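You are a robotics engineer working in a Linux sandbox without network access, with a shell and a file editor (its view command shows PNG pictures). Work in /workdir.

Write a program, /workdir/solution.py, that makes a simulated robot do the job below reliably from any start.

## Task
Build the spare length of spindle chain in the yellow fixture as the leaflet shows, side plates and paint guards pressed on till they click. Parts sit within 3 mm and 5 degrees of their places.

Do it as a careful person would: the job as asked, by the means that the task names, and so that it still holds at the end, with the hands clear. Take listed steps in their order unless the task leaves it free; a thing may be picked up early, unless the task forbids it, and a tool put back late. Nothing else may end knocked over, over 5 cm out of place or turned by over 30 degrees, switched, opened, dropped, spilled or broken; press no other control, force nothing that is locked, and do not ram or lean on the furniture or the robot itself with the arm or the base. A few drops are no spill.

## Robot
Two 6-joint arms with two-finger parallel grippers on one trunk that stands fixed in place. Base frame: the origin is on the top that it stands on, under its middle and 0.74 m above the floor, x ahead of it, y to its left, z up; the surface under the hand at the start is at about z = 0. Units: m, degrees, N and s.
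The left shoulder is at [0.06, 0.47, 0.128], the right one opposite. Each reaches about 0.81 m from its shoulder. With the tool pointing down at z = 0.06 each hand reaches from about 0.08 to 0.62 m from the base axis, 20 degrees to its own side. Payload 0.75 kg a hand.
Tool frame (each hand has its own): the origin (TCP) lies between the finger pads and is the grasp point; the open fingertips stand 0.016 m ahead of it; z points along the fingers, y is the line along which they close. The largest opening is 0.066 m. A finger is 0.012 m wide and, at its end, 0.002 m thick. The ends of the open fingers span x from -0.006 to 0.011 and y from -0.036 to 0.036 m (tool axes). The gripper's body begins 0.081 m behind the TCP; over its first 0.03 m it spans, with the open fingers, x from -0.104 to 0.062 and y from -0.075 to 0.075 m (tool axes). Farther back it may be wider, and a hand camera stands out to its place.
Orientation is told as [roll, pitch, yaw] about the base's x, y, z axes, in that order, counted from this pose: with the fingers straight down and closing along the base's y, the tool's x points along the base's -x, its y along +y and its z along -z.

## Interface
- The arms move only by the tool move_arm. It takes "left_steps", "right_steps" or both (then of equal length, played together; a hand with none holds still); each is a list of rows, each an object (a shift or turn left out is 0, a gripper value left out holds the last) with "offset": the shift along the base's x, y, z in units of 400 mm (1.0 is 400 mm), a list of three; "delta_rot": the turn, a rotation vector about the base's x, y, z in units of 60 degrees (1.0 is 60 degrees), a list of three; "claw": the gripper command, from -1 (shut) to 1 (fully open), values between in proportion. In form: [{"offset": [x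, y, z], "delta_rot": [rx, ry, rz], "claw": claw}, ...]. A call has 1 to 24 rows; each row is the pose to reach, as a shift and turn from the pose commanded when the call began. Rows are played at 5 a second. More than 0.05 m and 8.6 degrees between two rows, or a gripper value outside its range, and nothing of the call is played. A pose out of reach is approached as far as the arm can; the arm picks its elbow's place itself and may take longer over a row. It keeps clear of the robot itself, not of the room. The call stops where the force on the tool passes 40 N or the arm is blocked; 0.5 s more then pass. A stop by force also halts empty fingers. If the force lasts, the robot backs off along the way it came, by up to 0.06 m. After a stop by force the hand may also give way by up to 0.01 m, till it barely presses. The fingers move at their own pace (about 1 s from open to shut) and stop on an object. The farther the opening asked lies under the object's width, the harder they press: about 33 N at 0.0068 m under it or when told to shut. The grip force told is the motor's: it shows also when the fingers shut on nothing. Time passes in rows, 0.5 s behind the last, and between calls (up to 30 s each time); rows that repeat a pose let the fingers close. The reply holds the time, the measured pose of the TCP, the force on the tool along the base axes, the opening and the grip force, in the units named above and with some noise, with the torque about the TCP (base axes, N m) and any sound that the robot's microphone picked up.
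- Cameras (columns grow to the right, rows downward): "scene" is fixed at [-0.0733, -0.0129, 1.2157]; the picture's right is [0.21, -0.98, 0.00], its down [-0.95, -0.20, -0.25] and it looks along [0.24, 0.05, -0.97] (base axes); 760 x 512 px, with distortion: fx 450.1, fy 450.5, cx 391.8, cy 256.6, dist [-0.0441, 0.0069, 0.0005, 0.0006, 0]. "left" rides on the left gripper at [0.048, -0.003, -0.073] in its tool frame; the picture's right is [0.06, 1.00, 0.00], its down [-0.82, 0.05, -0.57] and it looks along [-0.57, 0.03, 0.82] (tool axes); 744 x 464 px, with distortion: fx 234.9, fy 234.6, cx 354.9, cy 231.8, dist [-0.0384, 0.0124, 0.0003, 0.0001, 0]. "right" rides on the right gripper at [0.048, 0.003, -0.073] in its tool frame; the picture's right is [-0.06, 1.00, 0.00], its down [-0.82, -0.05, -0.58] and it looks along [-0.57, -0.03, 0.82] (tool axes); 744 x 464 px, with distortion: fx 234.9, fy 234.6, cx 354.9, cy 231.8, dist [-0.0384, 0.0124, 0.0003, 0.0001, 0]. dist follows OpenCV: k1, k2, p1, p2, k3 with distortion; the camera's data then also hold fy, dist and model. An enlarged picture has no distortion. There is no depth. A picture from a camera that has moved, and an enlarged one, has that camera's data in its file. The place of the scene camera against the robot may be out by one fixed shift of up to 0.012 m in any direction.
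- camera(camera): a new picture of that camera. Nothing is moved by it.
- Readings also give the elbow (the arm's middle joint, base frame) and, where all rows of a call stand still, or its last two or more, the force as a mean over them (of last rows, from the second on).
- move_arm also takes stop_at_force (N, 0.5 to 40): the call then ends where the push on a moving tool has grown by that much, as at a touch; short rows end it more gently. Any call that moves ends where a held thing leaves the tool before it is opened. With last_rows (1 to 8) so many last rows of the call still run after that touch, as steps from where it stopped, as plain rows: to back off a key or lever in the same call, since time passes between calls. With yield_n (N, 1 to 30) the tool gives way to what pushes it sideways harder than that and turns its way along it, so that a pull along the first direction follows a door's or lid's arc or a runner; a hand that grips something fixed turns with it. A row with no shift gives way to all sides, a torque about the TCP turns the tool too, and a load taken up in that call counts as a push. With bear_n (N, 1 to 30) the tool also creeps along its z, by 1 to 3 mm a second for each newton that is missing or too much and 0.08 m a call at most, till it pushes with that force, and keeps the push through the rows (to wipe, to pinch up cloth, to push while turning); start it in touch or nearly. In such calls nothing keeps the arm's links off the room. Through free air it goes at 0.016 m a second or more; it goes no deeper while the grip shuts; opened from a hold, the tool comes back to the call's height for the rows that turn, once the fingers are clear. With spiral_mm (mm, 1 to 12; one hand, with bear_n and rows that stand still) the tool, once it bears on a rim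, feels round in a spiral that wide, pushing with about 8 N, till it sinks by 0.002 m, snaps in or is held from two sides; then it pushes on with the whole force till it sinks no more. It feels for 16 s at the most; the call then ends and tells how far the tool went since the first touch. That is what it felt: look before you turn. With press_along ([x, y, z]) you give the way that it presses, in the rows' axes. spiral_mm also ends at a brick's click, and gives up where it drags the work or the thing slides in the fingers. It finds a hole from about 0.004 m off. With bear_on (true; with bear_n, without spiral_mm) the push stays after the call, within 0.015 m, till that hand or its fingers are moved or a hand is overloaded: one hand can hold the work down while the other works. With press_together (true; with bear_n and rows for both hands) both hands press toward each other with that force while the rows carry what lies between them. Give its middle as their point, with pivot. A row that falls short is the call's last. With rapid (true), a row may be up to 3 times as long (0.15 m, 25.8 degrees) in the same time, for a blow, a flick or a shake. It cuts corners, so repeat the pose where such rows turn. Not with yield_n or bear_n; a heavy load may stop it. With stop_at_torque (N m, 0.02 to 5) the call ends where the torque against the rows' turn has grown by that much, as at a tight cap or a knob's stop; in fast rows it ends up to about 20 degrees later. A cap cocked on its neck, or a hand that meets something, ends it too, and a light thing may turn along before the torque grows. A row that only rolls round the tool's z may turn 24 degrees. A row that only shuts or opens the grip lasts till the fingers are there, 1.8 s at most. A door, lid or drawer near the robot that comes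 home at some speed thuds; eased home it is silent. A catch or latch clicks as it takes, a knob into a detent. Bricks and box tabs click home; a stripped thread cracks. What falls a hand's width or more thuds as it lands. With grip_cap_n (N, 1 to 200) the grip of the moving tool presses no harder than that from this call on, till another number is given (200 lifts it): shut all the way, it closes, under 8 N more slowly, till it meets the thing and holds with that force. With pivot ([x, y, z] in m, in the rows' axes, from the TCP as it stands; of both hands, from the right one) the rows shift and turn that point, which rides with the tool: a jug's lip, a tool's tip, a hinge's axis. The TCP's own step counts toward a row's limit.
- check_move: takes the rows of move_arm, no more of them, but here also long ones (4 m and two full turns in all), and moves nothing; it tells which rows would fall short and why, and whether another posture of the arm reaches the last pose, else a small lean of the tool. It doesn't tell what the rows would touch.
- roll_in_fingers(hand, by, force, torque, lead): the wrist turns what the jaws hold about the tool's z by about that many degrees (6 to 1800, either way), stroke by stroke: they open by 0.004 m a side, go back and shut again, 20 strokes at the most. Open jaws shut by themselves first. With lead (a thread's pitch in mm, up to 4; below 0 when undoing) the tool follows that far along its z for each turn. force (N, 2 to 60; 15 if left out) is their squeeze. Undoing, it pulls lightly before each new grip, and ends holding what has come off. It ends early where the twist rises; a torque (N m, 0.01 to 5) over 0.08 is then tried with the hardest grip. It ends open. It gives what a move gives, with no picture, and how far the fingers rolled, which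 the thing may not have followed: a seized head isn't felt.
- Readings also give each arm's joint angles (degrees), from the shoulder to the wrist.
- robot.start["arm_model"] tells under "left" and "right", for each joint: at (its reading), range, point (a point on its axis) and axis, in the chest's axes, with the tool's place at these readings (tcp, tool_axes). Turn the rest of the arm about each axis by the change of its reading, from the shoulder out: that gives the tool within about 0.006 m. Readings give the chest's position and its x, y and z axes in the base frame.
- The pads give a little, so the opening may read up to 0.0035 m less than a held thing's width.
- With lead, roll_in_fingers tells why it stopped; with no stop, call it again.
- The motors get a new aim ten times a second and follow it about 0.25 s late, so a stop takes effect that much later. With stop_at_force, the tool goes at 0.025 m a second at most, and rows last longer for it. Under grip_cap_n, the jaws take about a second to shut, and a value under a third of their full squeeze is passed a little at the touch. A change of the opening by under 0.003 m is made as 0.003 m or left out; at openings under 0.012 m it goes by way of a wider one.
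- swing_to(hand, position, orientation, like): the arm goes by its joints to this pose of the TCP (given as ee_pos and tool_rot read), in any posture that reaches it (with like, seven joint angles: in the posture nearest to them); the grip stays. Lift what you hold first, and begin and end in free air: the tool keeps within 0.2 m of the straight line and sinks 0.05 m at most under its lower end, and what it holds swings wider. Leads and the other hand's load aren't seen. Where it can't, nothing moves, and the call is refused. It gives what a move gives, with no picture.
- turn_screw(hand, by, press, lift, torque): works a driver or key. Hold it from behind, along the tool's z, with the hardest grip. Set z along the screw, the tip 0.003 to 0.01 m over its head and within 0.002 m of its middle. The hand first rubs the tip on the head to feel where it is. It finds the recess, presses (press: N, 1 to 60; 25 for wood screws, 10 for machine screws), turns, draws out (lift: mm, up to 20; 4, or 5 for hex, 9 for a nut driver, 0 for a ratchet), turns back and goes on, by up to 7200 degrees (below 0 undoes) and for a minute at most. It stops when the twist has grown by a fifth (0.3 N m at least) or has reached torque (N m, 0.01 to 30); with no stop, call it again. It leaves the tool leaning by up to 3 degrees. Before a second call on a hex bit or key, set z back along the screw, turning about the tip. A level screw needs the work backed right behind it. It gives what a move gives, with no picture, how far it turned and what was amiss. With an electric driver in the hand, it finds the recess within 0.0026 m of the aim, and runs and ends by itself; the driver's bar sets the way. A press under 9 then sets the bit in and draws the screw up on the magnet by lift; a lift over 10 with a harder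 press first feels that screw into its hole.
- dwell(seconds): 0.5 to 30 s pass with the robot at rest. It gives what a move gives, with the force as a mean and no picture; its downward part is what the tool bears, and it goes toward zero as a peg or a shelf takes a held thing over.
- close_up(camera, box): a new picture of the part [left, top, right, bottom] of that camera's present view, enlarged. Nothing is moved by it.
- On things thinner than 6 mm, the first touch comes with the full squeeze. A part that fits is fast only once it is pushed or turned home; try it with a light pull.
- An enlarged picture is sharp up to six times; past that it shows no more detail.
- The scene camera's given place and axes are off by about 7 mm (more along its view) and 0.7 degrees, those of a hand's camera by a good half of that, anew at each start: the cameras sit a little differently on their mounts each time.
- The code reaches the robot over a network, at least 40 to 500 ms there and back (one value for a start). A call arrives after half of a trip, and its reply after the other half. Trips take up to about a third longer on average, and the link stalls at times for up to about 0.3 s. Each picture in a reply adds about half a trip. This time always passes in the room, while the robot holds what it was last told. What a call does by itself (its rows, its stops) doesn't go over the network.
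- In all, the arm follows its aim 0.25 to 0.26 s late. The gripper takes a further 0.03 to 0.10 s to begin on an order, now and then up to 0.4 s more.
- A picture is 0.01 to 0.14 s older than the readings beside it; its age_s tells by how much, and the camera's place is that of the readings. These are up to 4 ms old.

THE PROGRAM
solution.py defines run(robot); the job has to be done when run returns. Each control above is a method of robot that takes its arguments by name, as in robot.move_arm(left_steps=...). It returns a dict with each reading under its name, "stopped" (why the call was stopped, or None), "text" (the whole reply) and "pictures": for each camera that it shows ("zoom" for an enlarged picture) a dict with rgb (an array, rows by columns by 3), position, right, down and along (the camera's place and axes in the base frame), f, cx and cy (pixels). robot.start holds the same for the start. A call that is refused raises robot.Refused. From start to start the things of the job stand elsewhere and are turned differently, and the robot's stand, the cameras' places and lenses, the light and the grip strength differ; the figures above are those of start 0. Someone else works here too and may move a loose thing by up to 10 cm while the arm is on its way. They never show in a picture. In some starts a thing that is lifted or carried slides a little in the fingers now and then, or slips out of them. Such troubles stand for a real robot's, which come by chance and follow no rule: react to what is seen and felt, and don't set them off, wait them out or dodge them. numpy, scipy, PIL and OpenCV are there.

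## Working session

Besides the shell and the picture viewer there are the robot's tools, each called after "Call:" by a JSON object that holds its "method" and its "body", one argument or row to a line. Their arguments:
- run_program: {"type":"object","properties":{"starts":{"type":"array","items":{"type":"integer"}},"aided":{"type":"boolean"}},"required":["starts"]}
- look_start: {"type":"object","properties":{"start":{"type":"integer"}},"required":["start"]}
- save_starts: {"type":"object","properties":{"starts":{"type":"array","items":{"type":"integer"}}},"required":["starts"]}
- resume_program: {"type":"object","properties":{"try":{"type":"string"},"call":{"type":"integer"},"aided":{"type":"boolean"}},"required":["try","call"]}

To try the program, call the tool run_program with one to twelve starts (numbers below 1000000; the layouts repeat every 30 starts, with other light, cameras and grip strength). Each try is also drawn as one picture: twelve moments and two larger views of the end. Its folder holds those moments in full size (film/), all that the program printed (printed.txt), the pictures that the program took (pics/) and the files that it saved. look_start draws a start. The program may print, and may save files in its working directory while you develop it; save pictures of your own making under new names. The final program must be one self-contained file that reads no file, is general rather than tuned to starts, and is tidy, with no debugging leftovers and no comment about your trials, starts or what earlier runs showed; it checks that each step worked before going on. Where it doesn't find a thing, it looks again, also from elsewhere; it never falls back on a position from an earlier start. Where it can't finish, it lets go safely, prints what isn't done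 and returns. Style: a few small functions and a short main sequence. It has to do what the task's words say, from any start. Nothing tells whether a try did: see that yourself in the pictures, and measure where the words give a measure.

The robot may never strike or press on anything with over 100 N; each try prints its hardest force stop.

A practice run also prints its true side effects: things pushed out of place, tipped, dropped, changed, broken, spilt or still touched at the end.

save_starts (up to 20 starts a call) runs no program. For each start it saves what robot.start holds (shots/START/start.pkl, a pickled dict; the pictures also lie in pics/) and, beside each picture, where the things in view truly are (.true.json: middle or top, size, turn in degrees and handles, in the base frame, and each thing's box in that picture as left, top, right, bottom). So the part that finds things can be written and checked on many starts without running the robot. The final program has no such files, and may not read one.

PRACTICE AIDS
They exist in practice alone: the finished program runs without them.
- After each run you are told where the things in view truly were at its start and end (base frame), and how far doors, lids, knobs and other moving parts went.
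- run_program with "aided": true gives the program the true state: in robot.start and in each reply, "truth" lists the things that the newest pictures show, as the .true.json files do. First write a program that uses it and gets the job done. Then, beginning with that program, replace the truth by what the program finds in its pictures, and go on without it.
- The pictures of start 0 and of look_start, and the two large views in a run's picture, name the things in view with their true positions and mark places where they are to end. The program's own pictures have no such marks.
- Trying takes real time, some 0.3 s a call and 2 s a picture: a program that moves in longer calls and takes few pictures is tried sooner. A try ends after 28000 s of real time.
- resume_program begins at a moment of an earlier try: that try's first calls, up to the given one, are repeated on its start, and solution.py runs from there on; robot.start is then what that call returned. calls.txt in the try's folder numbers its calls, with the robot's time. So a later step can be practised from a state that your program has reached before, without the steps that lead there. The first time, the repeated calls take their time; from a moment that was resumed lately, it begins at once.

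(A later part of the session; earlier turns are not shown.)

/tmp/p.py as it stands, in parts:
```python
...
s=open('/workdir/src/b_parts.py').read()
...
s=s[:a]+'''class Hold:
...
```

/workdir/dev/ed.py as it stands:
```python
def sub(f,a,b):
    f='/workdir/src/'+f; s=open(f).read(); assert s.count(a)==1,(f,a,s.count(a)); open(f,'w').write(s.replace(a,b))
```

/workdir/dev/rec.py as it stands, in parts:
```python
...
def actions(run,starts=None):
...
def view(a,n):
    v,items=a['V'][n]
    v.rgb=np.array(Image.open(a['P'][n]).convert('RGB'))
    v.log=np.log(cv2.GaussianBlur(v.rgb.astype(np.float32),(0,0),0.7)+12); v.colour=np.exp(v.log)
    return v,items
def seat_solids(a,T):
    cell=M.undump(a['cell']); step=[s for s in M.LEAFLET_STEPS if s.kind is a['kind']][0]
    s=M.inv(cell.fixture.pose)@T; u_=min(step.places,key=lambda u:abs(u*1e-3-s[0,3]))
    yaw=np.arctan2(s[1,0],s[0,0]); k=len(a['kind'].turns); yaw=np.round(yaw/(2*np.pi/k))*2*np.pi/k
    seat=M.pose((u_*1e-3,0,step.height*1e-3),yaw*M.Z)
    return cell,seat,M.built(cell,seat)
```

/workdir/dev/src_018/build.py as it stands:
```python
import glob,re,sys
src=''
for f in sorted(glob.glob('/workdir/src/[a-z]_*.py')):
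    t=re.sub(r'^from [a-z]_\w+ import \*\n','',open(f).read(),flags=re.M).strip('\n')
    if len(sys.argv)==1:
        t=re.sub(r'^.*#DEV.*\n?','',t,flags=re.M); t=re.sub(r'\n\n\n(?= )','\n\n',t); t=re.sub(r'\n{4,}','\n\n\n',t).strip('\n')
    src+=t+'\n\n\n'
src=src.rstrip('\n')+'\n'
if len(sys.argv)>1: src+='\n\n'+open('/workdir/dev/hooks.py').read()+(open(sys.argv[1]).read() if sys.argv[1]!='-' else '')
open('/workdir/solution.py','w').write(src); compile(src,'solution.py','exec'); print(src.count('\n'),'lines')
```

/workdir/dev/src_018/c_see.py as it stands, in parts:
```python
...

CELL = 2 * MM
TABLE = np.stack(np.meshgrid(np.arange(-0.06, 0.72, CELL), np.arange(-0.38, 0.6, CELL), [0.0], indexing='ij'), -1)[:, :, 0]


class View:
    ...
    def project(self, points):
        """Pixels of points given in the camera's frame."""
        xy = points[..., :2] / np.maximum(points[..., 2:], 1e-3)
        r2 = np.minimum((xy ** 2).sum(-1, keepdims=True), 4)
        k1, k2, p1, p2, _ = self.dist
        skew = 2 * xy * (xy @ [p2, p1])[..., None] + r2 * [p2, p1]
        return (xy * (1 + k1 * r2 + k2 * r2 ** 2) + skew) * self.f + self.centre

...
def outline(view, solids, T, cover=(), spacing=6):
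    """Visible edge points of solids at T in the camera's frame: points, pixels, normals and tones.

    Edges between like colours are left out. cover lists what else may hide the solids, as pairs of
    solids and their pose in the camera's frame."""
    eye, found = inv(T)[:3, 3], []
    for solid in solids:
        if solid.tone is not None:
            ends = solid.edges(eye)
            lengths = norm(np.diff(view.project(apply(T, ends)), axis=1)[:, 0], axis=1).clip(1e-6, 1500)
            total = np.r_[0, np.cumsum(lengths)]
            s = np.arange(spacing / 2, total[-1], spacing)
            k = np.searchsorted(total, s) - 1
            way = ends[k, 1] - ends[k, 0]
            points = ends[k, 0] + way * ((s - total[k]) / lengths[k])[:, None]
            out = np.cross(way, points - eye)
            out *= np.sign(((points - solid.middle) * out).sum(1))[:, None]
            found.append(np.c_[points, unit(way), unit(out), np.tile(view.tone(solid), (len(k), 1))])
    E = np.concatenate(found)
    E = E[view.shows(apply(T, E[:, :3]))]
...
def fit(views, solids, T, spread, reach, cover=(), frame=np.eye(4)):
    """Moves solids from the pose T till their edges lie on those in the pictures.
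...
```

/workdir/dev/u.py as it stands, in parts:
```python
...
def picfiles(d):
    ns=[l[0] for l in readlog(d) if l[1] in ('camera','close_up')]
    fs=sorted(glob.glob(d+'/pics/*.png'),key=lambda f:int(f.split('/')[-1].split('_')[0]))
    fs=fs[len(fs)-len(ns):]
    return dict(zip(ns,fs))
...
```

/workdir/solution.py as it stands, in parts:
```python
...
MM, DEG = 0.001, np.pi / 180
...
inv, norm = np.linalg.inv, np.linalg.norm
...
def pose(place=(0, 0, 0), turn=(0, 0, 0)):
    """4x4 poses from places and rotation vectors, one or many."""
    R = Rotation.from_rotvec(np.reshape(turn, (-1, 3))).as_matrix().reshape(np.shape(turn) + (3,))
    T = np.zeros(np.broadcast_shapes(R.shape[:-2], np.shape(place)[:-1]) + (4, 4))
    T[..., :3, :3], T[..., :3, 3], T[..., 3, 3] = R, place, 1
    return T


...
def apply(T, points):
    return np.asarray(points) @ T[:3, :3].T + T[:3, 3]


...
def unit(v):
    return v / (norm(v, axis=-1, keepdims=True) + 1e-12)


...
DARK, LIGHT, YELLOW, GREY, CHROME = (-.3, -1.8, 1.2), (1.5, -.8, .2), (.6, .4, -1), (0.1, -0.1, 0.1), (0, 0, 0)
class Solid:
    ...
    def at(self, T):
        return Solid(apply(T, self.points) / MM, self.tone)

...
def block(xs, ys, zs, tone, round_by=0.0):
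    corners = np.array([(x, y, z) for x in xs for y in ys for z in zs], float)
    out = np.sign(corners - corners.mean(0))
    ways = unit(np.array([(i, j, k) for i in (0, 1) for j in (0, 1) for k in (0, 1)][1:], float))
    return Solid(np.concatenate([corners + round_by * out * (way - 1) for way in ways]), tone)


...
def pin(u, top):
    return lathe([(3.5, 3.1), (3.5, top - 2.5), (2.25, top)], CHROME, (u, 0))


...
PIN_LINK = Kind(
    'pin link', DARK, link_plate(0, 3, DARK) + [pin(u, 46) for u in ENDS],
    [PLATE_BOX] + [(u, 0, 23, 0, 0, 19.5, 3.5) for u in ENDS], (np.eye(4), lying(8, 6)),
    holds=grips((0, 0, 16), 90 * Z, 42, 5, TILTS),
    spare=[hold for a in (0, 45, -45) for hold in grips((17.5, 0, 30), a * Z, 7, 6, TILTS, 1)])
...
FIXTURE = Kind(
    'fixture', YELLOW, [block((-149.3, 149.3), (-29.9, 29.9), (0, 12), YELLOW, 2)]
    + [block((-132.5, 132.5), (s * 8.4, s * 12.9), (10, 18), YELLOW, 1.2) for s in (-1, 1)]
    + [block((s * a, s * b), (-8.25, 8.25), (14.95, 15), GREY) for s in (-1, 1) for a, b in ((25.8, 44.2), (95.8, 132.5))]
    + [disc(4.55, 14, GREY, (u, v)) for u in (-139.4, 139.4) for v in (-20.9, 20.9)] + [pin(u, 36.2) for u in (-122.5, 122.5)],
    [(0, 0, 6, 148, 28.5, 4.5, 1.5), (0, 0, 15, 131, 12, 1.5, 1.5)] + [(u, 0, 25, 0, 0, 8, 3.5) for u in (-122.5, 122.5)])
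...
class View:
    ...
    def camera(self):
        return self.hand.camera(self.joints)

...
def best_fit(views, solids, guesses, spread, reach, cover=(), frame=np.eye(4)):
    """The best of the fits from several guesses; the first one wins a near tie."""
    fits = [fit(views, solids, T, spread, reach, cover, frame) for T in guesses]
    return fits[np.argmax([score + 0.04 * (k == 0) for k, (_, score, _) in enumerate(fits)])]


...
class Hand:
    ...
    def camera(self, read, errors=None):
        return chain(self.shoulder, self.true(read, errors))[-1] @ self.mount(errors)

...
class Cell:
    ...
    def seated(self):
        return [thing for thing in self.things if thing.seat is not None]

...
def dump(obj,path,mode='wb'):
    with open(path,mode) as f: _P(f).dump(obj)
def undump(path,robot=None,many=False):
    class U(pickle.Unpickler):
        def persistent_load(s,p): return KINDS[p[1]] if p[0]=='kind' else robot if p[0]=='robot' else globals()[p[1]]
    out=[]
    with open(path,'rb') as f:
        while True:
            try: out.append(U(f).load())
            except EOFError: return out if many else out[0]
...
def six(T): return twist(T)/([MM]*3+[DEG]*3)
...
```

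View /workdir/pics/m.png

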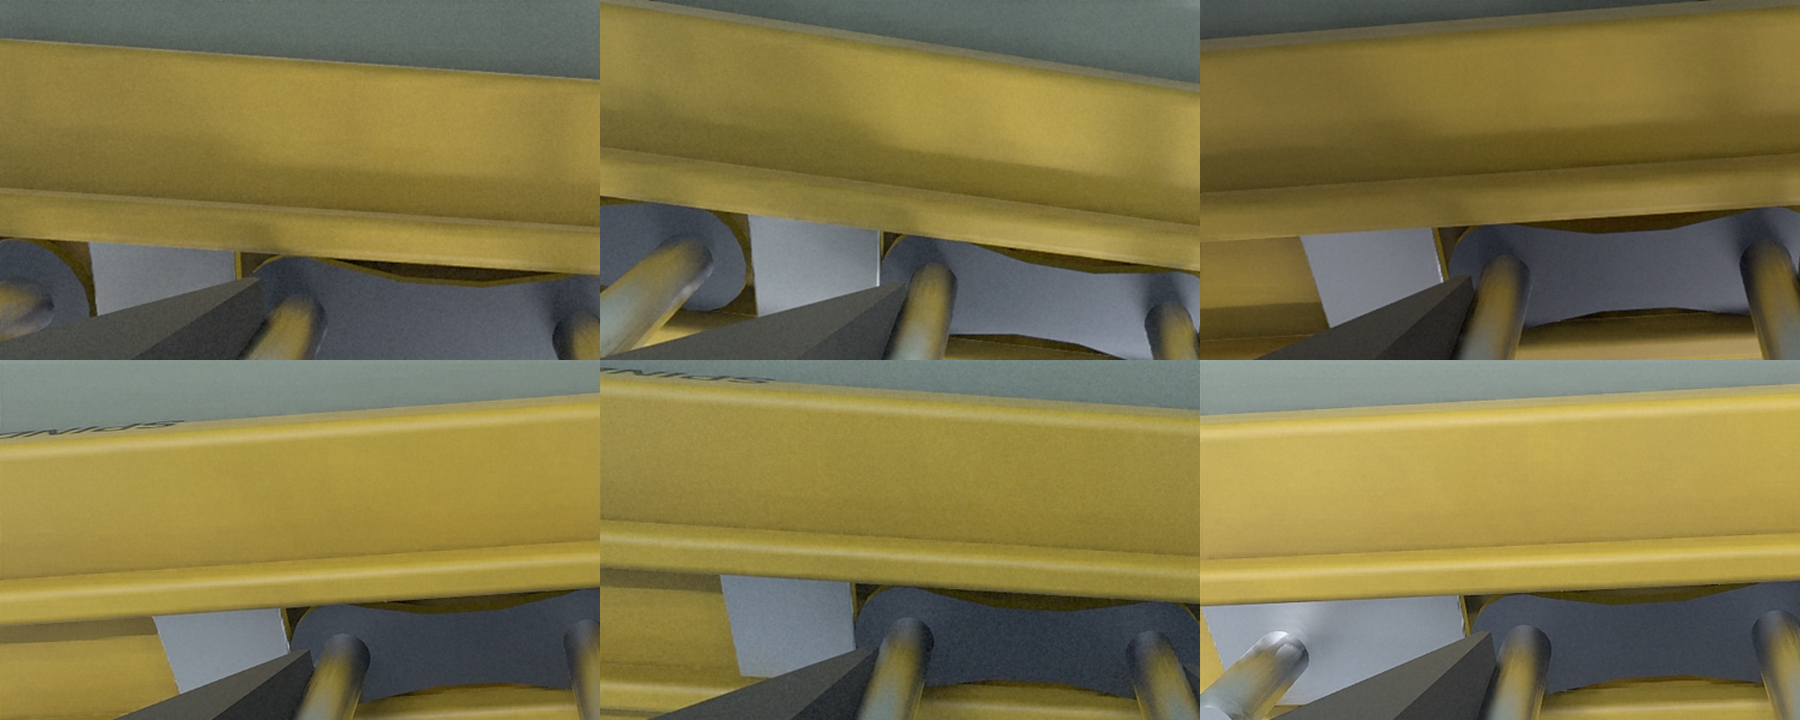

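```bash
cd /workdir/dev && cat > t46.py <<'E'
# dataset of pin-link pictures at rest (after insertion) from 018/019 -> /tmp/pin.pkl
from rec import *
from solution import *
import u,pickle
rows=[]
for a in actions('018'):
    if a['what']=='TAKE' and a['kind'] is PIN_LINK:
        after=False
        for l in a['lines']:
            if 'entered' in l: after=True
            if ' measure ' in l and after:
                n=int(l.split()[0]); after=False; v,items=a['V'][n]; cell,seat,solids=seat_solids(a,items[1][1])
                rows.append(dict(run='018',st=a['start'],n=n,view=v,file=a['P'][n],part=items[0][1],seen=items[1][1],fix=cell.fixture.pose,seat=seat,others=[t.seat for t in cell.seated()]))
for d in sorted(glob.glob('/workdir/runs/019_start*')):
    V={v.n:(v,items) for v,items in undump(d+'/views.pkl',many=True)}; P=u.picfiles(d); cell,_=undump(sorted(glob.glob(d+'/survey*.pkl'))[0])
    for l in open(d+'/notes.txt'):
        if 'RESULT' in l:
            n=int(l.split()[0]); v,items=V[n]; s=inv(cell.fixture.pose)@items[1][1]; u_=min((0,-70,70),key=lambda u:abs(u*1e-3-s[0,3]))
            seat=pose((u_*MM,0,12*MM),np.pi*(s[0,0]<0)*Z)
            rows.append(dict(run='019',st=int(d.split('start')[1]),n=n,view=v,file=P[n],part=items[0][1],seen=items[1][1],fix=cell.fixture.pose,seat=seat,others=[]))
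dump(rows,'/tmp/pin.pkl'); print(len(rows))
E
python3 t46.py && cat > t47.py <<'E'
from rec import *
from solution import *
import u,time
from multiprocessing import Pool
np.set_printoptions(linewidth=220,suppress=True,precision=1)
rows=undump('/tmp/pin.pkl')
HALF=(.3,.2,-.5)
def model(v):
    rest=FIXTURE.solids[1:]
    if v=='old': return FIXTURE.solids
    if v=='nobase': return [block((-149.3,149.3),(-29.9,29.9),(0,12),None,2)]+rest
    if v[0]=='t':
        w=float(v[1:]); return [block((-149.3,149.3),(-29.9,29.9),(0,12),HALF,2),block((-149.3+w,149.3-w),(-29.9+w,29.9-w),(11.9,12.02),YELLOW)]+rest
def job(r):
    v=r['view']; v.colour=cv2.GaussianBlur(np.array(Image.open(r['file']).convert('RGB')).astype(np.float32),(0,0),0.7)+12
    out=[]
    for name,multi in VARS:
        solids=[s.at(inv(r['seat'])) for s in model(name)]+[s.at(inv(r['seat'])@T) for T in r['others'] for s in PIN_LINK.solids]
        T0=r['seen'].copy(); T0[:3,:3]=(r['fix']@r['seat'])[:3,:3] if multi else T0[:3,:3]
        ray=unit(T0[:3,3]-v.camera()[:3,3])
        T,score,W=best_fit([v],solids,[pose(ray*d*MM)@T0 for d in ((0,-3,3) if multi else (0,))],[2*MM]*3+[.01]*3,np.array([3,1.5,1])*MM,[(PIN_LINK.solids,r['part'])])
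        out.append(np.r_[six(inv(T)@r['part']),score])
    del v.colour
    return out
if __name__=='__main__':
    VARS=[(a.rstrip('m'),a.endswith('m')) for a in sys.argv[1:]]
    with Pool(2) as p: R=np.array(p.map(job,rows))
    np.save('/tmp/R.npy',R)
    for k,v in enumerate(VARS):
        z=R[:,k,2]; print(v,'score %.2f'%R[:,k,6].mean(),np.histogram(z,np.arange(-1.5,8,.5))[0])
    print('bins from',np.arange(-1.5,8,.5))
    for r,x in zip(rows,R):
        if r['run']=='018' and r['st'] in (2,15) or r['st'] in (13,40) and r['n'] in range(160,200): print(r['run'],r['st'],r['n'],'%.1f'%six(inv(r['seen'])@r['part'])[2],x[:,2],x[:,6]*10)
E
time python3 t47.py old oldm nobasem t0.6m t1.2m
```

```text
199
('old', False) score 0.70 [ 0  3 10 53 26  2  2  5 15 26 29 13 11  1  1  0  0  1]
('old', True) score 0.69 [ 0  2 10 62 27  1  2  3 11 25 30 19  3  0  0  1  0  2]
('nobase', True) score 0.44 [11  8 34 28 16 13 13  5  9 19 11  1  1  0  0  0  0  0]
('t0.6', True) score 0.46 [ 0  1  0 25 33 19  3  3  7 33 17 11 24  2  5  8  4  0]
('t1.2', True) score 0.47 [ 1  4 15 60 26  5  1  5  9 18 32 17  2  1  0  0  2  0]
bins from [-1.5 -1.  -0.5  0.   0.5  1.   1.5  2.   2.5  3.   3.5  4.   4.5  5.   5.5  6.   6.5  7.   7.5]
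018 2 51 0.7 [0.7 0.7 0.1 3.3 0.8] [7.3 7.1 5.5 5.4 5.2]
018 2 71 2.6 [ 2.6  0.1  0.7  3.1 -0.1] [6.6 6.3 3.5 4.5 4.4]
018 2 84 3.0 [3.  0.2 0.9 0.6 0.1] [6.7 6.5 3.9 4.3 4.6]
018 2 99 2.7 [2.7 0.3 0.8 0.7 0.2] [6.7 6.3 3.4 4.1 4.3]
018 2 116 2.6 [2.6 2.6 0.8 1.1 0.4] [6.6 6.5 3.1 3.3 4.1]
018 2 127 4.9 [ 4.9  1.5 -1.3  2.   1.5] [6.8 6.8 4.2 4.4 4.9]
018 2 135 3.0 [2.9 2.9 3.1 2.8 2.7] [7.2 7.1 3.8 3.7 4.6]
018 2 147 2.7 [2.7 2.6 2.8 2.5 2.4] [7.3 7.2 4.  3.8 4.6]
018 2 182 2.8 [2.9 0.6 1.  1.2 0.4] [6.7 6.3 3.4 3.2 4.3]
018 2 199 5.1 [5.1 2.2 2.6 5.6 2.1] [6.5 6.3 3.1 4.4 4.2]
018 2 217 3.4 [3.4 0.3 0.8 0.7 0.2] [6.6 6.4 3.7 4.4 4.7]
018 2 234 3.6 [ 3.6  0.1 -2.4  0.5  0.1] [6.5 6.8 4.6 4.6 4.9]
018 2 247 0.6 [ 0.6  0.6 -2.3  1.2  0.5] [6.2 6.3 3.6 3.  4.3]
018 2 270 -0.5 [-0.5 -0.5 -0.9  0.2 -0.5] [6.7 6.7 5.9 5.7 5. ]
018 15 45 0.2 [ 0.2  0.2 -0.4  3.   0.3] [7.4 7.1 5.2 5.3 5. ]
018 15 72 2.7 [ 2.7 -0.  -2.4  1.2 -0. ] [6.4 6.4 4.1 3.9 4.5]
018 15 83 3.0 [ 3.   0.4 -1.6  1.3  0.3] [6.5 6.3 3.6 3.7 4.4]
018 15 99 3.1 [ 3.1  0.2 -1.6  1.3  0.2] [6.4 6.3 3.8 3.9 4.4]
018 15 112 3.2 [ 3.2  3.1 -1.8  1.  -0. ] [6.5 6.4 3.9 3.4 4.4]
018 15 124 -0.5 [-0.6 -0.2 -1.2 -1.7 -1. ] [5.9 5.7 3.5 3.4 3.5]
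018 15 152 0.7 [0.7 0.6 0.8 0.6 0.5] [6.8 6.7 4.  3.7 4.1]
018 15 179 0.5 [ 0.5  0.5 -0.3  0.7  0.6] [6.1 6.1 4.3 4.2 4.9]
019 13 166 4.1 [ 4.2  4.1 11.6  4.5  3.9] [7.3 7.1 3.8 4.6 4.5]
019 13 173 4.3 [ 4.3  4.2 11.6  4.7  4. ] [7.4 7.1 3.8 4.5 4.4]
019 13 180 4.3 [ 4.3  4.2 11.6  4.7  4.1] [7.4 7.2 3.9 4.5 4.5]
019 13 187 4.4 [ 4.4  4.3 11.2  4.7  4.1] [7.3 7.1 3.7 4.5 4.5]
019 13 196 4.1 [ 4.2  4.1 11.5  4.6  3.9] [7.3 7.1 4.  4.5 4.4]
019 40 160 4.7 [4.7 4.5 1.9 5.  4.3] [7.2 6.5 3.4 4.3 4.2]
019 40 169 4.5 [5.7 7.1 4.8 7.6 6.9] [4.3 6.7 3.1 4.4 4.2]
019 40 176 1.3 [4.  4.  1.7 4.5 3.8] [6.5 6.7 3.2 4.4 4.2]
019 40 183 4.3 [4.4 4.3 2.1 4.8 4.1] [7.2 6.7 3.2 4.4 4.3]
019 40 190 4.5 [4.5 4.3 1.7 4.8 4.1] [7.2 6.5 3.4 4.3 4.2]
019 40 197 4.4 [ 4.5  4.3 11.5  4.8  4.1] [7.2 6.7 3.7 4.3 4.3]
real	0m48.241s
user	1m32.808s
sys	0m0.866s
```

```bash
cd /workdir && python3 - <<'E'
import sys; sys.path.insert(0,'dev')
from ed import sub
sub('src/c_see.py',"""            lengths = norm(np.diff(view.project(apply(T, ends)), axis=1)[:, 0], axis=1).clip(1e-6, 1500)
""","""            lengths = norm(np.diff(view.project(apply(T, ends)), axis=1)[:, 0], axis=1).clip(1e-6, 1500)
            lengths = np.minimum(lengths, np.sqrt(LONG_EDGE * lengths))
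""")
sub('src/c_see.py',"""CELL = 2 * MM
""","""CELL = 2 * MM
# The errors along one straight edge are alike, so an edge of more than this many pixels gets fewer points.
LONG_EDGE = 40
""")
E
python3 src/build.py - && cd dev && cat > t47.py <<'E'
from rec import *
from solution import *
import u,time
from multiprocessing import Pool
np.set_printoptions(linewidth=220,suppress=True,precision=1)
rows=undump('/tmp/pin.pkl')
HALF=(.3,.2,-.5)
def model(v):
    rest=FIXTURE.solids[-11+0:] if 0 else FIXTURE.solids[1:]
    if v=='old': return FIXTURE.solids
    if v=='nobase': return [block((-149.3,149.3),(-29.9,29.9),(0,12),None,2)]+rest
    if v[0]=='t':
        w=float(v[1:]); return [block((-149.3,149.3),(-29.9,29.9),(0,12),HALF,2),block((-149.3+w,149.3-w),(-29.9+w,29.9-w),(11.9,12.02),YELLOW)]+rest
def job(r):
    v=r['view']; v.colour=cv2.GaussianBlur(np.array(Image.open(r['file']).convert('RGB')).astype(np.float32),(0,0),0.7)+12
    out=[]
    for name,long,ang in VARS:
        M.LONG_EDGE=float(long)
        solids=[s.at(inv(r['seat'])) for s in model(name)]+[s.at(inv(r['seat'])@T) for T in r['others'] for s in PIN_LINK.solids]
        T0=r['seen'].copy(); T0[:3,:3]=(r['fix']@r['seat'])[:3,:3]
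        ray=unit(T0[:3,3]-v.camera()[:3,3])
        T,score,W=max([fit([v],solids,pose(ray*d*MM)@T0,[2*MM]*3+[float(ang)]*3,np.array([3,1.5,1])*MM,[(PIN_LINK.solids,r['part'])]) for d in (0,-3.5,3.5)],key=lambda f:f[1])
        out.append(np.r_[six(inv(T)@r['part']),score,six(inv(T0)@T)])
    del v.colour
    return out
if __name__=='__main__':
    VARS=[a.split(',') for a in sys.argv[1:]]
    with Pool(2) as p: R=np.array(p.map(job,rows))
    np.save('/tmp/R.npy',R)
    for k,v in enumerate(VARS):
        z=R[:,k,2]; print('%-24s'%v,'score %.2f'%R[:,k,6].mean(),np.histogram(z,np.arange(-1.5,8,.5))[0],'seated: mean',R[z<1.5,k,:6].mean(0),'sd',R[z<1.5,k,:6].std(0),'turn',R[:,k,10:].std(0))
    for r,x in zip(rows,R):
        if r['run']=='018' and (r['st'],r['n']) in ((2,71),(2,116),(2,127),(2,147),(2,199),(15,112)) or r['st'] in (13,40) and r['n'] in (160,166,176,180): print(r['run'],r['st'],r['n'],'%.1f'%six(inv(r['seen'])@r['part'])[2],x[:,2],x[:,6]*10,x[:,10])
E
time python3 t47.py old,1e6,.01 old,40,.01 old,40,.03 old,10,.03 t1.2,40,.01 t1.2,40,.03 t1.2,10,.03
```

```text
1585 lines
['old', '1e6', '.01']    score 0.69 [ 0  2 12 59 24  1  2  2 15 26 29 20  1  2  0  1  0  2] seated: mean [ 0.   0.2  0.3  0.7  0.1 -0.1] sd [0.5 1.3 0.3 1.7 0.5 0.4] turn [0.8 0.2 0.1]
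['old', '40', '.01']     score 0.69 [ 0  2 12 59 24  1  2  2 15 26 29 20  1  2  0  1  0  2] seated: mean [ 0.   0.2  0.3  0.7  0.1 -0.1] sd [0.5 1.3 0.3 1.7 0.5 0.4] turn [0.8 0.2 0.1]
['old', '40', '.03']     score 0.71 [ 0  2 11 56 23  1  1  2 15 32 28 16  6  2  0  1  0  2] seated: mean [ 0.1  0.2  0.3  0.8  0.1 -0.1] sd [0.5 1.3 0.3 1.7 0.4 0.4] turn [1.1 0.4 0.2]
['old', '10', '.03']     score 0.71 [ 0  2 11 56 23  1  1  2 15 32 28 16  6  2  0  1  0  2] seated: mean [ 0.1  0.2  0.3  0.8  0.1 -0.1] sd [0.5 1.3 0.3 1.7 0.4 0.4] turn [1.1 0.4 0.2]
['t1.2', '40', '.01']    score 0.47 [ 1  3 18 55 24  2  3  6 10 21 33 17  2  2  0  0  2  0] seated: mean [ 0.1  0.2  0.2  0.9  0.1 -0.2] sd [0.5 1.3 0.4 2.  0.5 0.5] turn [0.9 0.2 0.1]
['t1.2', '40', '.03']    score 0.47 [ 1  3 16 57 17  2  1  4 19 28 23 19  3  2  1  0  1  2] seated: mean [ 0.1  0.2  0.2  0.8  0.1 -0.2] sd [0.5 1.3 0.4 2.  0.5 0.5] turn [1.6 0.6 0.3]
['t1.2', '10', '.03']    score 0.47 [ 1  3 16 57 17  2  1  4 19 28 23 19  3  2  1  0  1  2] seated: mean [ 0.1  0.2  0.2  0.8  0.1 -0.2] sd [0.5 1.3 0.4 2.  0.5 0.5] turn [1.6 0.6 0.3]
018 2 71 2.6 [ 2.6  2.6  2.6  2.6 -0.1  2.5  2.5] [6.4 6.4 6.7 6.7 4.4 4.6 4.6] [ 1.4  1.4  1.7  1.7 -0.1  1.8  1.8]
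018 2 116 2.6 [2.6 2.6 2.6 2.6 2.4 2.5 2.5] [6.5 6.5 6.6 6.6 4.3 4.5 4.5] [1.3 1.3 1.5 1.5 1.4 1.7 1.7]
018 2 127 4.9 [1.5 1.5 4.9 4.9 1.5 1.4 1.4] [6.8 6.8 6.8 6.8 4.9 4.9 4.9] [-0.2 -0.2  2.   2.  -0.2 -0.2 -0.2]
018 2 147 2.7 [2.6 2.6 2.7 2.7 2.4 2.6 2.6] [7.2 7.2 7.3 7.3 4.7 4.6 4.6] [0.7 0.7 1.  1.  0.8 1.2 1.2]
018 2 199 5.1 [5.1 5.1 5.2 5.2 2.1 5.  5. ] [6.4 6.4 6.6 6.6 4.2 4.5 4.5] [ 1.5  1.5  1.8  1.8 -0.2  1.9  1.9]
018 15 112 3.2 [ 3.2  3.2  3.2  3.2 -0.   3.1  3.1] [6.5 6.5 6.5 6.5 4.4 4.4 4.4] [ 1.2  1.2  1.6  1.6 -0.3  1.7  1.7]
019 13 166 4.1 [4.1 4.1 4.1 4.1 3.9 4.  4. ] [7.1 7.1 7.3 7.3 4.5 4.7 4.7] [0.8 0.8 1.1 1.1 0.9 1.2 1.2]
019 13 180 4.3 [4.3 4.3 4.3 4.3 4.1 4.2 4.2] [7.2 7.2 7.4 7.4 4.5 4.7 4.7] [0.9 0.9 1.2 1.2 1.  1.3 1.3]
019 40 160 4.7 [4.4 4.4 4.7 4.7 4.3 4.5 4.5] [6.5 6.5 7.2 7.2 4.2 4.6 4.6] [1.4 1.4 2.  2.  1.6 2.1 2.1]
019 40 176 1.3 [4.1 4.1 4.2 4.2 3.8 4.  4. ] [6.8 6.8 7.2 7.2 4.3 4.6 4.6] [1.4 1.4 1.9 1.9 1.5 2.  2. ]Traceback (most recent call last):
  File "<stdin>", line 3, in <module>
  File "/workdir/dev/ed.py", line 2, in sub
    f='/workdir/src/'+f; s=open(f).read(); assert s.count(a)==1,(f,a,s.count(a)); open(f,'w').write(s.replace(a,b))
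                           ~~~~^^^
FileNotFoundError: [Errno 2] No such file or directory: '/workdir/src/src/c_see.py'

real	1m19.131s
user	2m33.813s
sys	0m0.778s
```

```bash
cd /workdir && wc -l src/*.py && cat src/c_see.py
```

```text
  119 src/a_geo.py
   51 src/b_kin.py
  131 src/b_parts.py
   10 src/build.py
  221 src/c_see.py
  159 src/d_hand.py
  116 src/e_plan.py
  121 src/f_cell.py
  150 src/g_find.py
  159 src/h_take.py
  181 src/i_set.py
   98 src/j_main.py
 1516 total
from b_parts import *
# ---------------------------------------------------------------- seeing

CELL = 2 * MM
TABLE = np.stack(np.meshgrid(np.arange(-0.06, 0.72, CELL), np.arange(-0.38, 0.6, CELL), [0.0], indexing='ij'), -1)[:, :, 0]


class View:
    """A picture from a hand's camera."""

    def __init__(self, picture, hand, close=False):
        self.hand, self.fingers, self.close = hand, finger_solids(hand.gap), close
        self.joints = joints_for(hand.shoulder, camera_pose(picture) @ inv(hand.told_mount))
        self.f = np.array([picture['f'], picture.get('fy', picture['f'])])
        self.centre = np.array([picture['cx'], picture['cy']])
        self.dist = np.asarray(picture.get('dist', np.zeros(5)), float)
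        self.size = np.array(picture['rgb'].shape[1::-1])
        self.colour = cv2.GaussianBlur(picture['rgb'].astype(np.float32), (0, 0), 0.7) + 12

    def camera(self):
        return self.hand.camera(self.joints)

    def tone(self, solid):
        """A solid's tone; close to the hand, which shades them, light things may look like anything."""
        return CHROME if solid.tone is None or self.close and solid.tone is LIGHT else solid.tone

    def project(self, points):
        """Pixels of points given in the camera's frame."""
        xy = points[..., :2] / np.maximum(points[..., 2:], 1e-3)
        r2 = np.minimum((xy ** 2).sum(-1, keepdims=True), 4)
        k1, k2, p1, p2, _ = self.dist
        skew = 2 * xy * (xy @ [p2, p1])[..., None] + r2 * [p2, p1]
        return (xy * (1 + k1 * r2 + k2 * r2 ** 2) + skew) * self.f + self.centre

    def shows(self, points):
        """Which points of the camera's frame lie in the picture and clear of the fingers."""
        pixels, mount = self.project(points), self.hand.mount()
        seen = ((pixels >= 2) & (pixels < self.size - 3)).all(-1) & (points[:, 2] > 0.02)
        for solid in self.fingers:
            seen[seen] = solid.met(apply(mount, points[seen]), mount[:3, 3], 0.7 * MM) > 1
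        return seen

    @cached_property
    def likeness(self):
        """Maps of how dark, white and yellow the picture is against the table's colour."""
        spots = apply(inv(self.camera()), TABLE[::5, ::5].reshape(-1, 3))
        d = np.log(self.colour / np.median(sample(self.colour, self.project(spots[self.shows(spots)])[None])[0], axis=0))
        yellow = expit((d @ np.float32(YELLOW) - 0.5) / 0.1)
        dark = expit(np.maximum((d[..., 2] - d[..., 1] - 0.1) / 0.015, (-d.mean(2) - 0.8) / 0.1)) * (1 - yellow)
        white = expit((d[..., 0] - d[..., 1] - 0.05) / 0.012) * (1 - dark - yellow)
        return np.dstack([dark, white, yellow])


def sample(image, pixels):
    return cv2.remap(image, pixels.astype(np.float32), None, cv2.INTER_LINEAR, borderMode=cv2.BORDER_REPLICATE)


def camera_pose(picture):
    axes = np.c_[picture['right'], picture['down'], picture['along']]
    return pose(picture['position'], Rotation.from_matrix(axes).as_rotvec())


def outline(view, solids, T, cover=(), spacing=6):
    """Visible edge points of solids at T in the camera's frame: points, pixels, normals and tones.

    Edges between like colours are left out. cover lists what else may hide the solids, as pairs of
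    solids and their pose in the camera's frame."""
    eye, found = inv(T)[:3, 3], []
    for solid in solids:
        if solid.tone is not None:
            ends = solid.edges(eye)
            lengths = norm(np.diff(view.project(apply(T, ends)), axis=1)[:, 0], axis=1).clip(1e-6, 1500)
            total = np.r_[0, np.cumsum(lengths)]
            s = np.arange(spacing / 2, total[-1], spacing)
            k = np.searchsorted(total, s) - 1
            way = ends[k, 1] - ends[k, 0]
            points = ends[k, 0] + way * ((s - total[k]) / lengths[k])[:, None]
            out = np.cross(way, points - eye)
            out *= np.sign(((points - solid.middle) * out).sum(1))[:, None]
            found.append(np.c_[points, unit(way), unit(out), np.tile(view.tone(solid), (len(k), 1))])
    E = np.concatenate(found)
    E = E[view.shows(apply(T, E[:, :3]))]
    beside, nearest, behind = apply(T, E[:, :3] + 0.1 * MM * E[:, 6:9]), np.full(len(E), np.inf), np.zeros((len(E), 3))
    for others, place in [(solids, T), *cover]:
        points, origin = apply(inv(place), beside), inv(place)[:3, 3]
        for solid in others:
            share = solid.met(points, origin)
            behind[share < nearest], nearest = view.tone(solid), np.minimum(share, nearest)
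    seen = (nearest > 0.997) & ((E[:, 9:] != behind).any(1) | (nearest > 1.02) & ~behind.any(1))
    E, behind = E[seen], behind[seen]
    pixels, ahead, beyond = (view.project(apply(T, E[:, :3] + d * 1e-4)) for d in (0, E[:, 3:6], E[:, 6:9]))
    normals = unit(ahead - pixels) @ [[0, 1], [-1, 0]]
    normals *= np.sign((normals * (beyond - pixels)).sum(1))[:, None]
    return E[:, :3], pixels, normals, (E[:, 9:] - behind) * E[:, 9:].any(1)[:, None]


def edge_strength(view, pixels, normals, tones, reach):
    """How much each place along the normals looks like the expected edge, from 0 to 1."""
    s = np.arange(-reach, reach + 1)
    line = pixels[:, None] + s[:, None] * normals[:, None]
    across = (normals @ [[0, 1], [-1, 0]])[:, None]
    colour = sum(sample(view.colour, line + k * across) for k in (-2, 0, 2))
    step = -2.5 * gaussian_filter1d(colour, 1.0, axis=1, order=1) / gaussian_filter1d(colour, 12.0, axis=1, truncate=2)
    contrast = np.where(tones.any(1)[:, None], (step * tones[:, None]).sum(2), 0.6 * norm(step, axis=2))
    contrast = np.maximum(contrast - 0.01, 0)
    around = np.maximum(cv2.dilate(contrast, np.ones((1, 7), np.uint8)), 1e-6)
    return s, (contrast / around) ** 4 * around / (around + 0.08)


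def fit(views, solids, T, spread, reach, cover=(), frame=np.eye(4)):
    """Moves solids from the pose T till their edges lie on those in the pictures.

    spread is the expected error of T along and about the axes of frame, a pose on the solids.
    reach holds the distances within which edges are sought, pass by pass. Returns the pose,
    the share of edge points that were met and the weight of the evidence (6 x 6)."""
    def moved(x):
        return T @ frame @ pose(x[..., :3], x[..., 3:]) @ inv(frame)

    x, prior, eyes = np.zeros(6), np.diag(1 / np.square(spread)), [inv(view.camera()) for view in views]
    for distance in reach:
        lines = []
        for view, eye in zip(views, eyes):
            points, pixels, normals, tones = outline(view, solids, eye @ moved(x), [(s, eye @ at) for s, at in cover])
            if len(points) > 5:
                nudged = view.project(np.array([apply(eye @ M, points) for M in moved(x + 1e-6 * np.eye(6))]))
                scale = view.f[0] / np.median(apply(eye @ moved(x), points)[:, 2])
                lines.append((((nudged - pixels) * normals).sum(2).T * 1e6,
                              *edge_strength(view, pixels, normals, tones, max(4, int(distance * scale)))))
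        if not lines:
            return T, 0.0, 0 * prior
        dx = np.zeros(6)
        for shrink in np.repeat(0.6 * 0.7 ** np.arange(5), 3):
            A, b, met = prior.copy(), -prior @ x, []
            for J, s, strength in lines:
                width = max(1.0, shrink * s[-1])
                w = strength * np.exp(-0.5 * ((s - (J @ dx)[:, None]) / width) ** 2)
                mass = w.sum(1)
                trust = mass / (mass + 0.3) / (6 * width ** 2)
                A += J.T @ (J * trust[:, None])
                b += J.T @ (trust * (w @ s) / (mass + 1e-9))
                met.append(w.max(1))
            dx = np.linalg.solve(A, b)
        x = x + dx
    return moved(x), np.concatenate(met).mean(), A - prior


def best_fit(views, solids, guesses, spread, reach, cover=(), frame=np.eye(4)):
    """The best of the fits from several guesses; the first one wins a near tie."""
    fits = [fit(views, solids, T, spread, reach, cover, frame) for T in guesses]
    return fits[np.argmax([score + 0.04 * (k == 0) for k, (_, score, _) in enumerate(fits)])]


def nearby(T, distance):
    """A pose, and the same shifted to six sides."""
    return [T] + [pose(distance * turn[:3, 0]) @ T for turn in spins(6)]


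def top_view(views, height):
    """The likeness maps of all views laid on a level plane; where none sees it, they are undecided."""
    layers = []
    for view in views:
        camera = view.camera()
        points = apply(inv(camera), TABLE + height * Z)
        seen = norm(points, axis=2) < 1.9 * camera[2, 3]
        seen[seen] = view.shows(points[seen])
        layers.append(np.where(seen[..., None], sample(view.likeness, view.project(points)), np.float32(2)))
    layers = np.sort(layers, axis=0)
    count = (layers < 2).sum(0, keepdims=True)
    middle = sum(np.take_along_axis(layers, k, 0)[0] for k in (np.maximum(count - 1, 0) // 2, count // 2)) / 2
    return np.where(count[0], middle, np.float32(0.3))


def template(kind, T):
    """The footprint of a thing at T as two filters: its inside, and a ring around it."""
    half = int(norm(apply(T, kind.points)[:, :2], axis=1).max() / CELL) + 6
    inside = np.zeros((2 * half + 1,) * 2, np.uint8)
    for solid in kind.solids:
        if solid.tone is kind.tone:
            corners = np.round((apply(T, solid.points)[:, 1::-1] / CELL + half) * 16).astype(np.int32)
            cv2.fillConvexPoly(inside, cv2.convexHull(corners), 1, shift=4)
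    away = cv2.distanceTransform(1 - inside, cv2.DIST_L2, 3)
    ring = (away > 1) & (away < 5)
    if kind is LEAFLET:
        ahead = (np.moveaxis(np.indices(inside.shape), 0, -1) - half) @ T[:2, 0] * CELL
        inside, ring = inside * (ahead < 0.02), ring & (ahead < 0.02)
    return [(mask / mask.sum()).astype(np.float32) for mask in (inside, ring)]


def matches(top, kind, rest, allowed, count):
    """The poses whose footprints match the top view best, within the allowed cells."""
    like = top @ np.float32(kind.shades)
    rest = pose(-(apply(rest, kind.middle) * (1, 1, 0) * (kind is not LEAFLET))) @ rest
    size = norm(kind.points, axis=1).max()
    turns = spins(int(np.clip(size / 1.2 / MM, 24, 120))) @ rest
    around = 1 - (like + top.sum(2)) / 2
    scores = np.array([cv2.filter2D(like, -1, inside) + cv2.filter2D(around, -1, ring) - 1
                       for inside, ring in (template(kind, T) for T in turns)])
    best, found = scores.max(0) * allowed, []
    while len(found) < count and best.max() > 0.25:
        at = np.unravel_index(best.argmax(), best.shape)
        found.append(pose(TABLE[at]) @ turns[scores[:, at[0], at[1]].argmax()])
        best[norm(TABLE - TABLE[at], axis=2) < 0.028] = 0
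    return found


def agreement(views, kind, T, cover=()):
    """How well the pictures show the thing's colour inside its outline and not outside, up to 1."""
    steps = []
    for view in views:
        eye = inv(view.camera())
        _, pixels, normals, tones = outline(view, kind.solids, eye @ T, [(s, eye @ at) for s, at in cover], 3)
        own = tones @ kind.tone > 0.5
        if own.any():
            inner, outer = sample(view.likeness, pixels[own] + np.array([-2, 2])[:, None, None] * normals[own]) @ kind.shades
            steps.append(inner - outer)
    return np.concatenate(steps).mean() if steps else 0.0


def level_frame(kind, T):
    """The frame on a thing at T that has its middle and the base's axes."""
    return inv(T) @ pose(apply(T, kind.middle))
```

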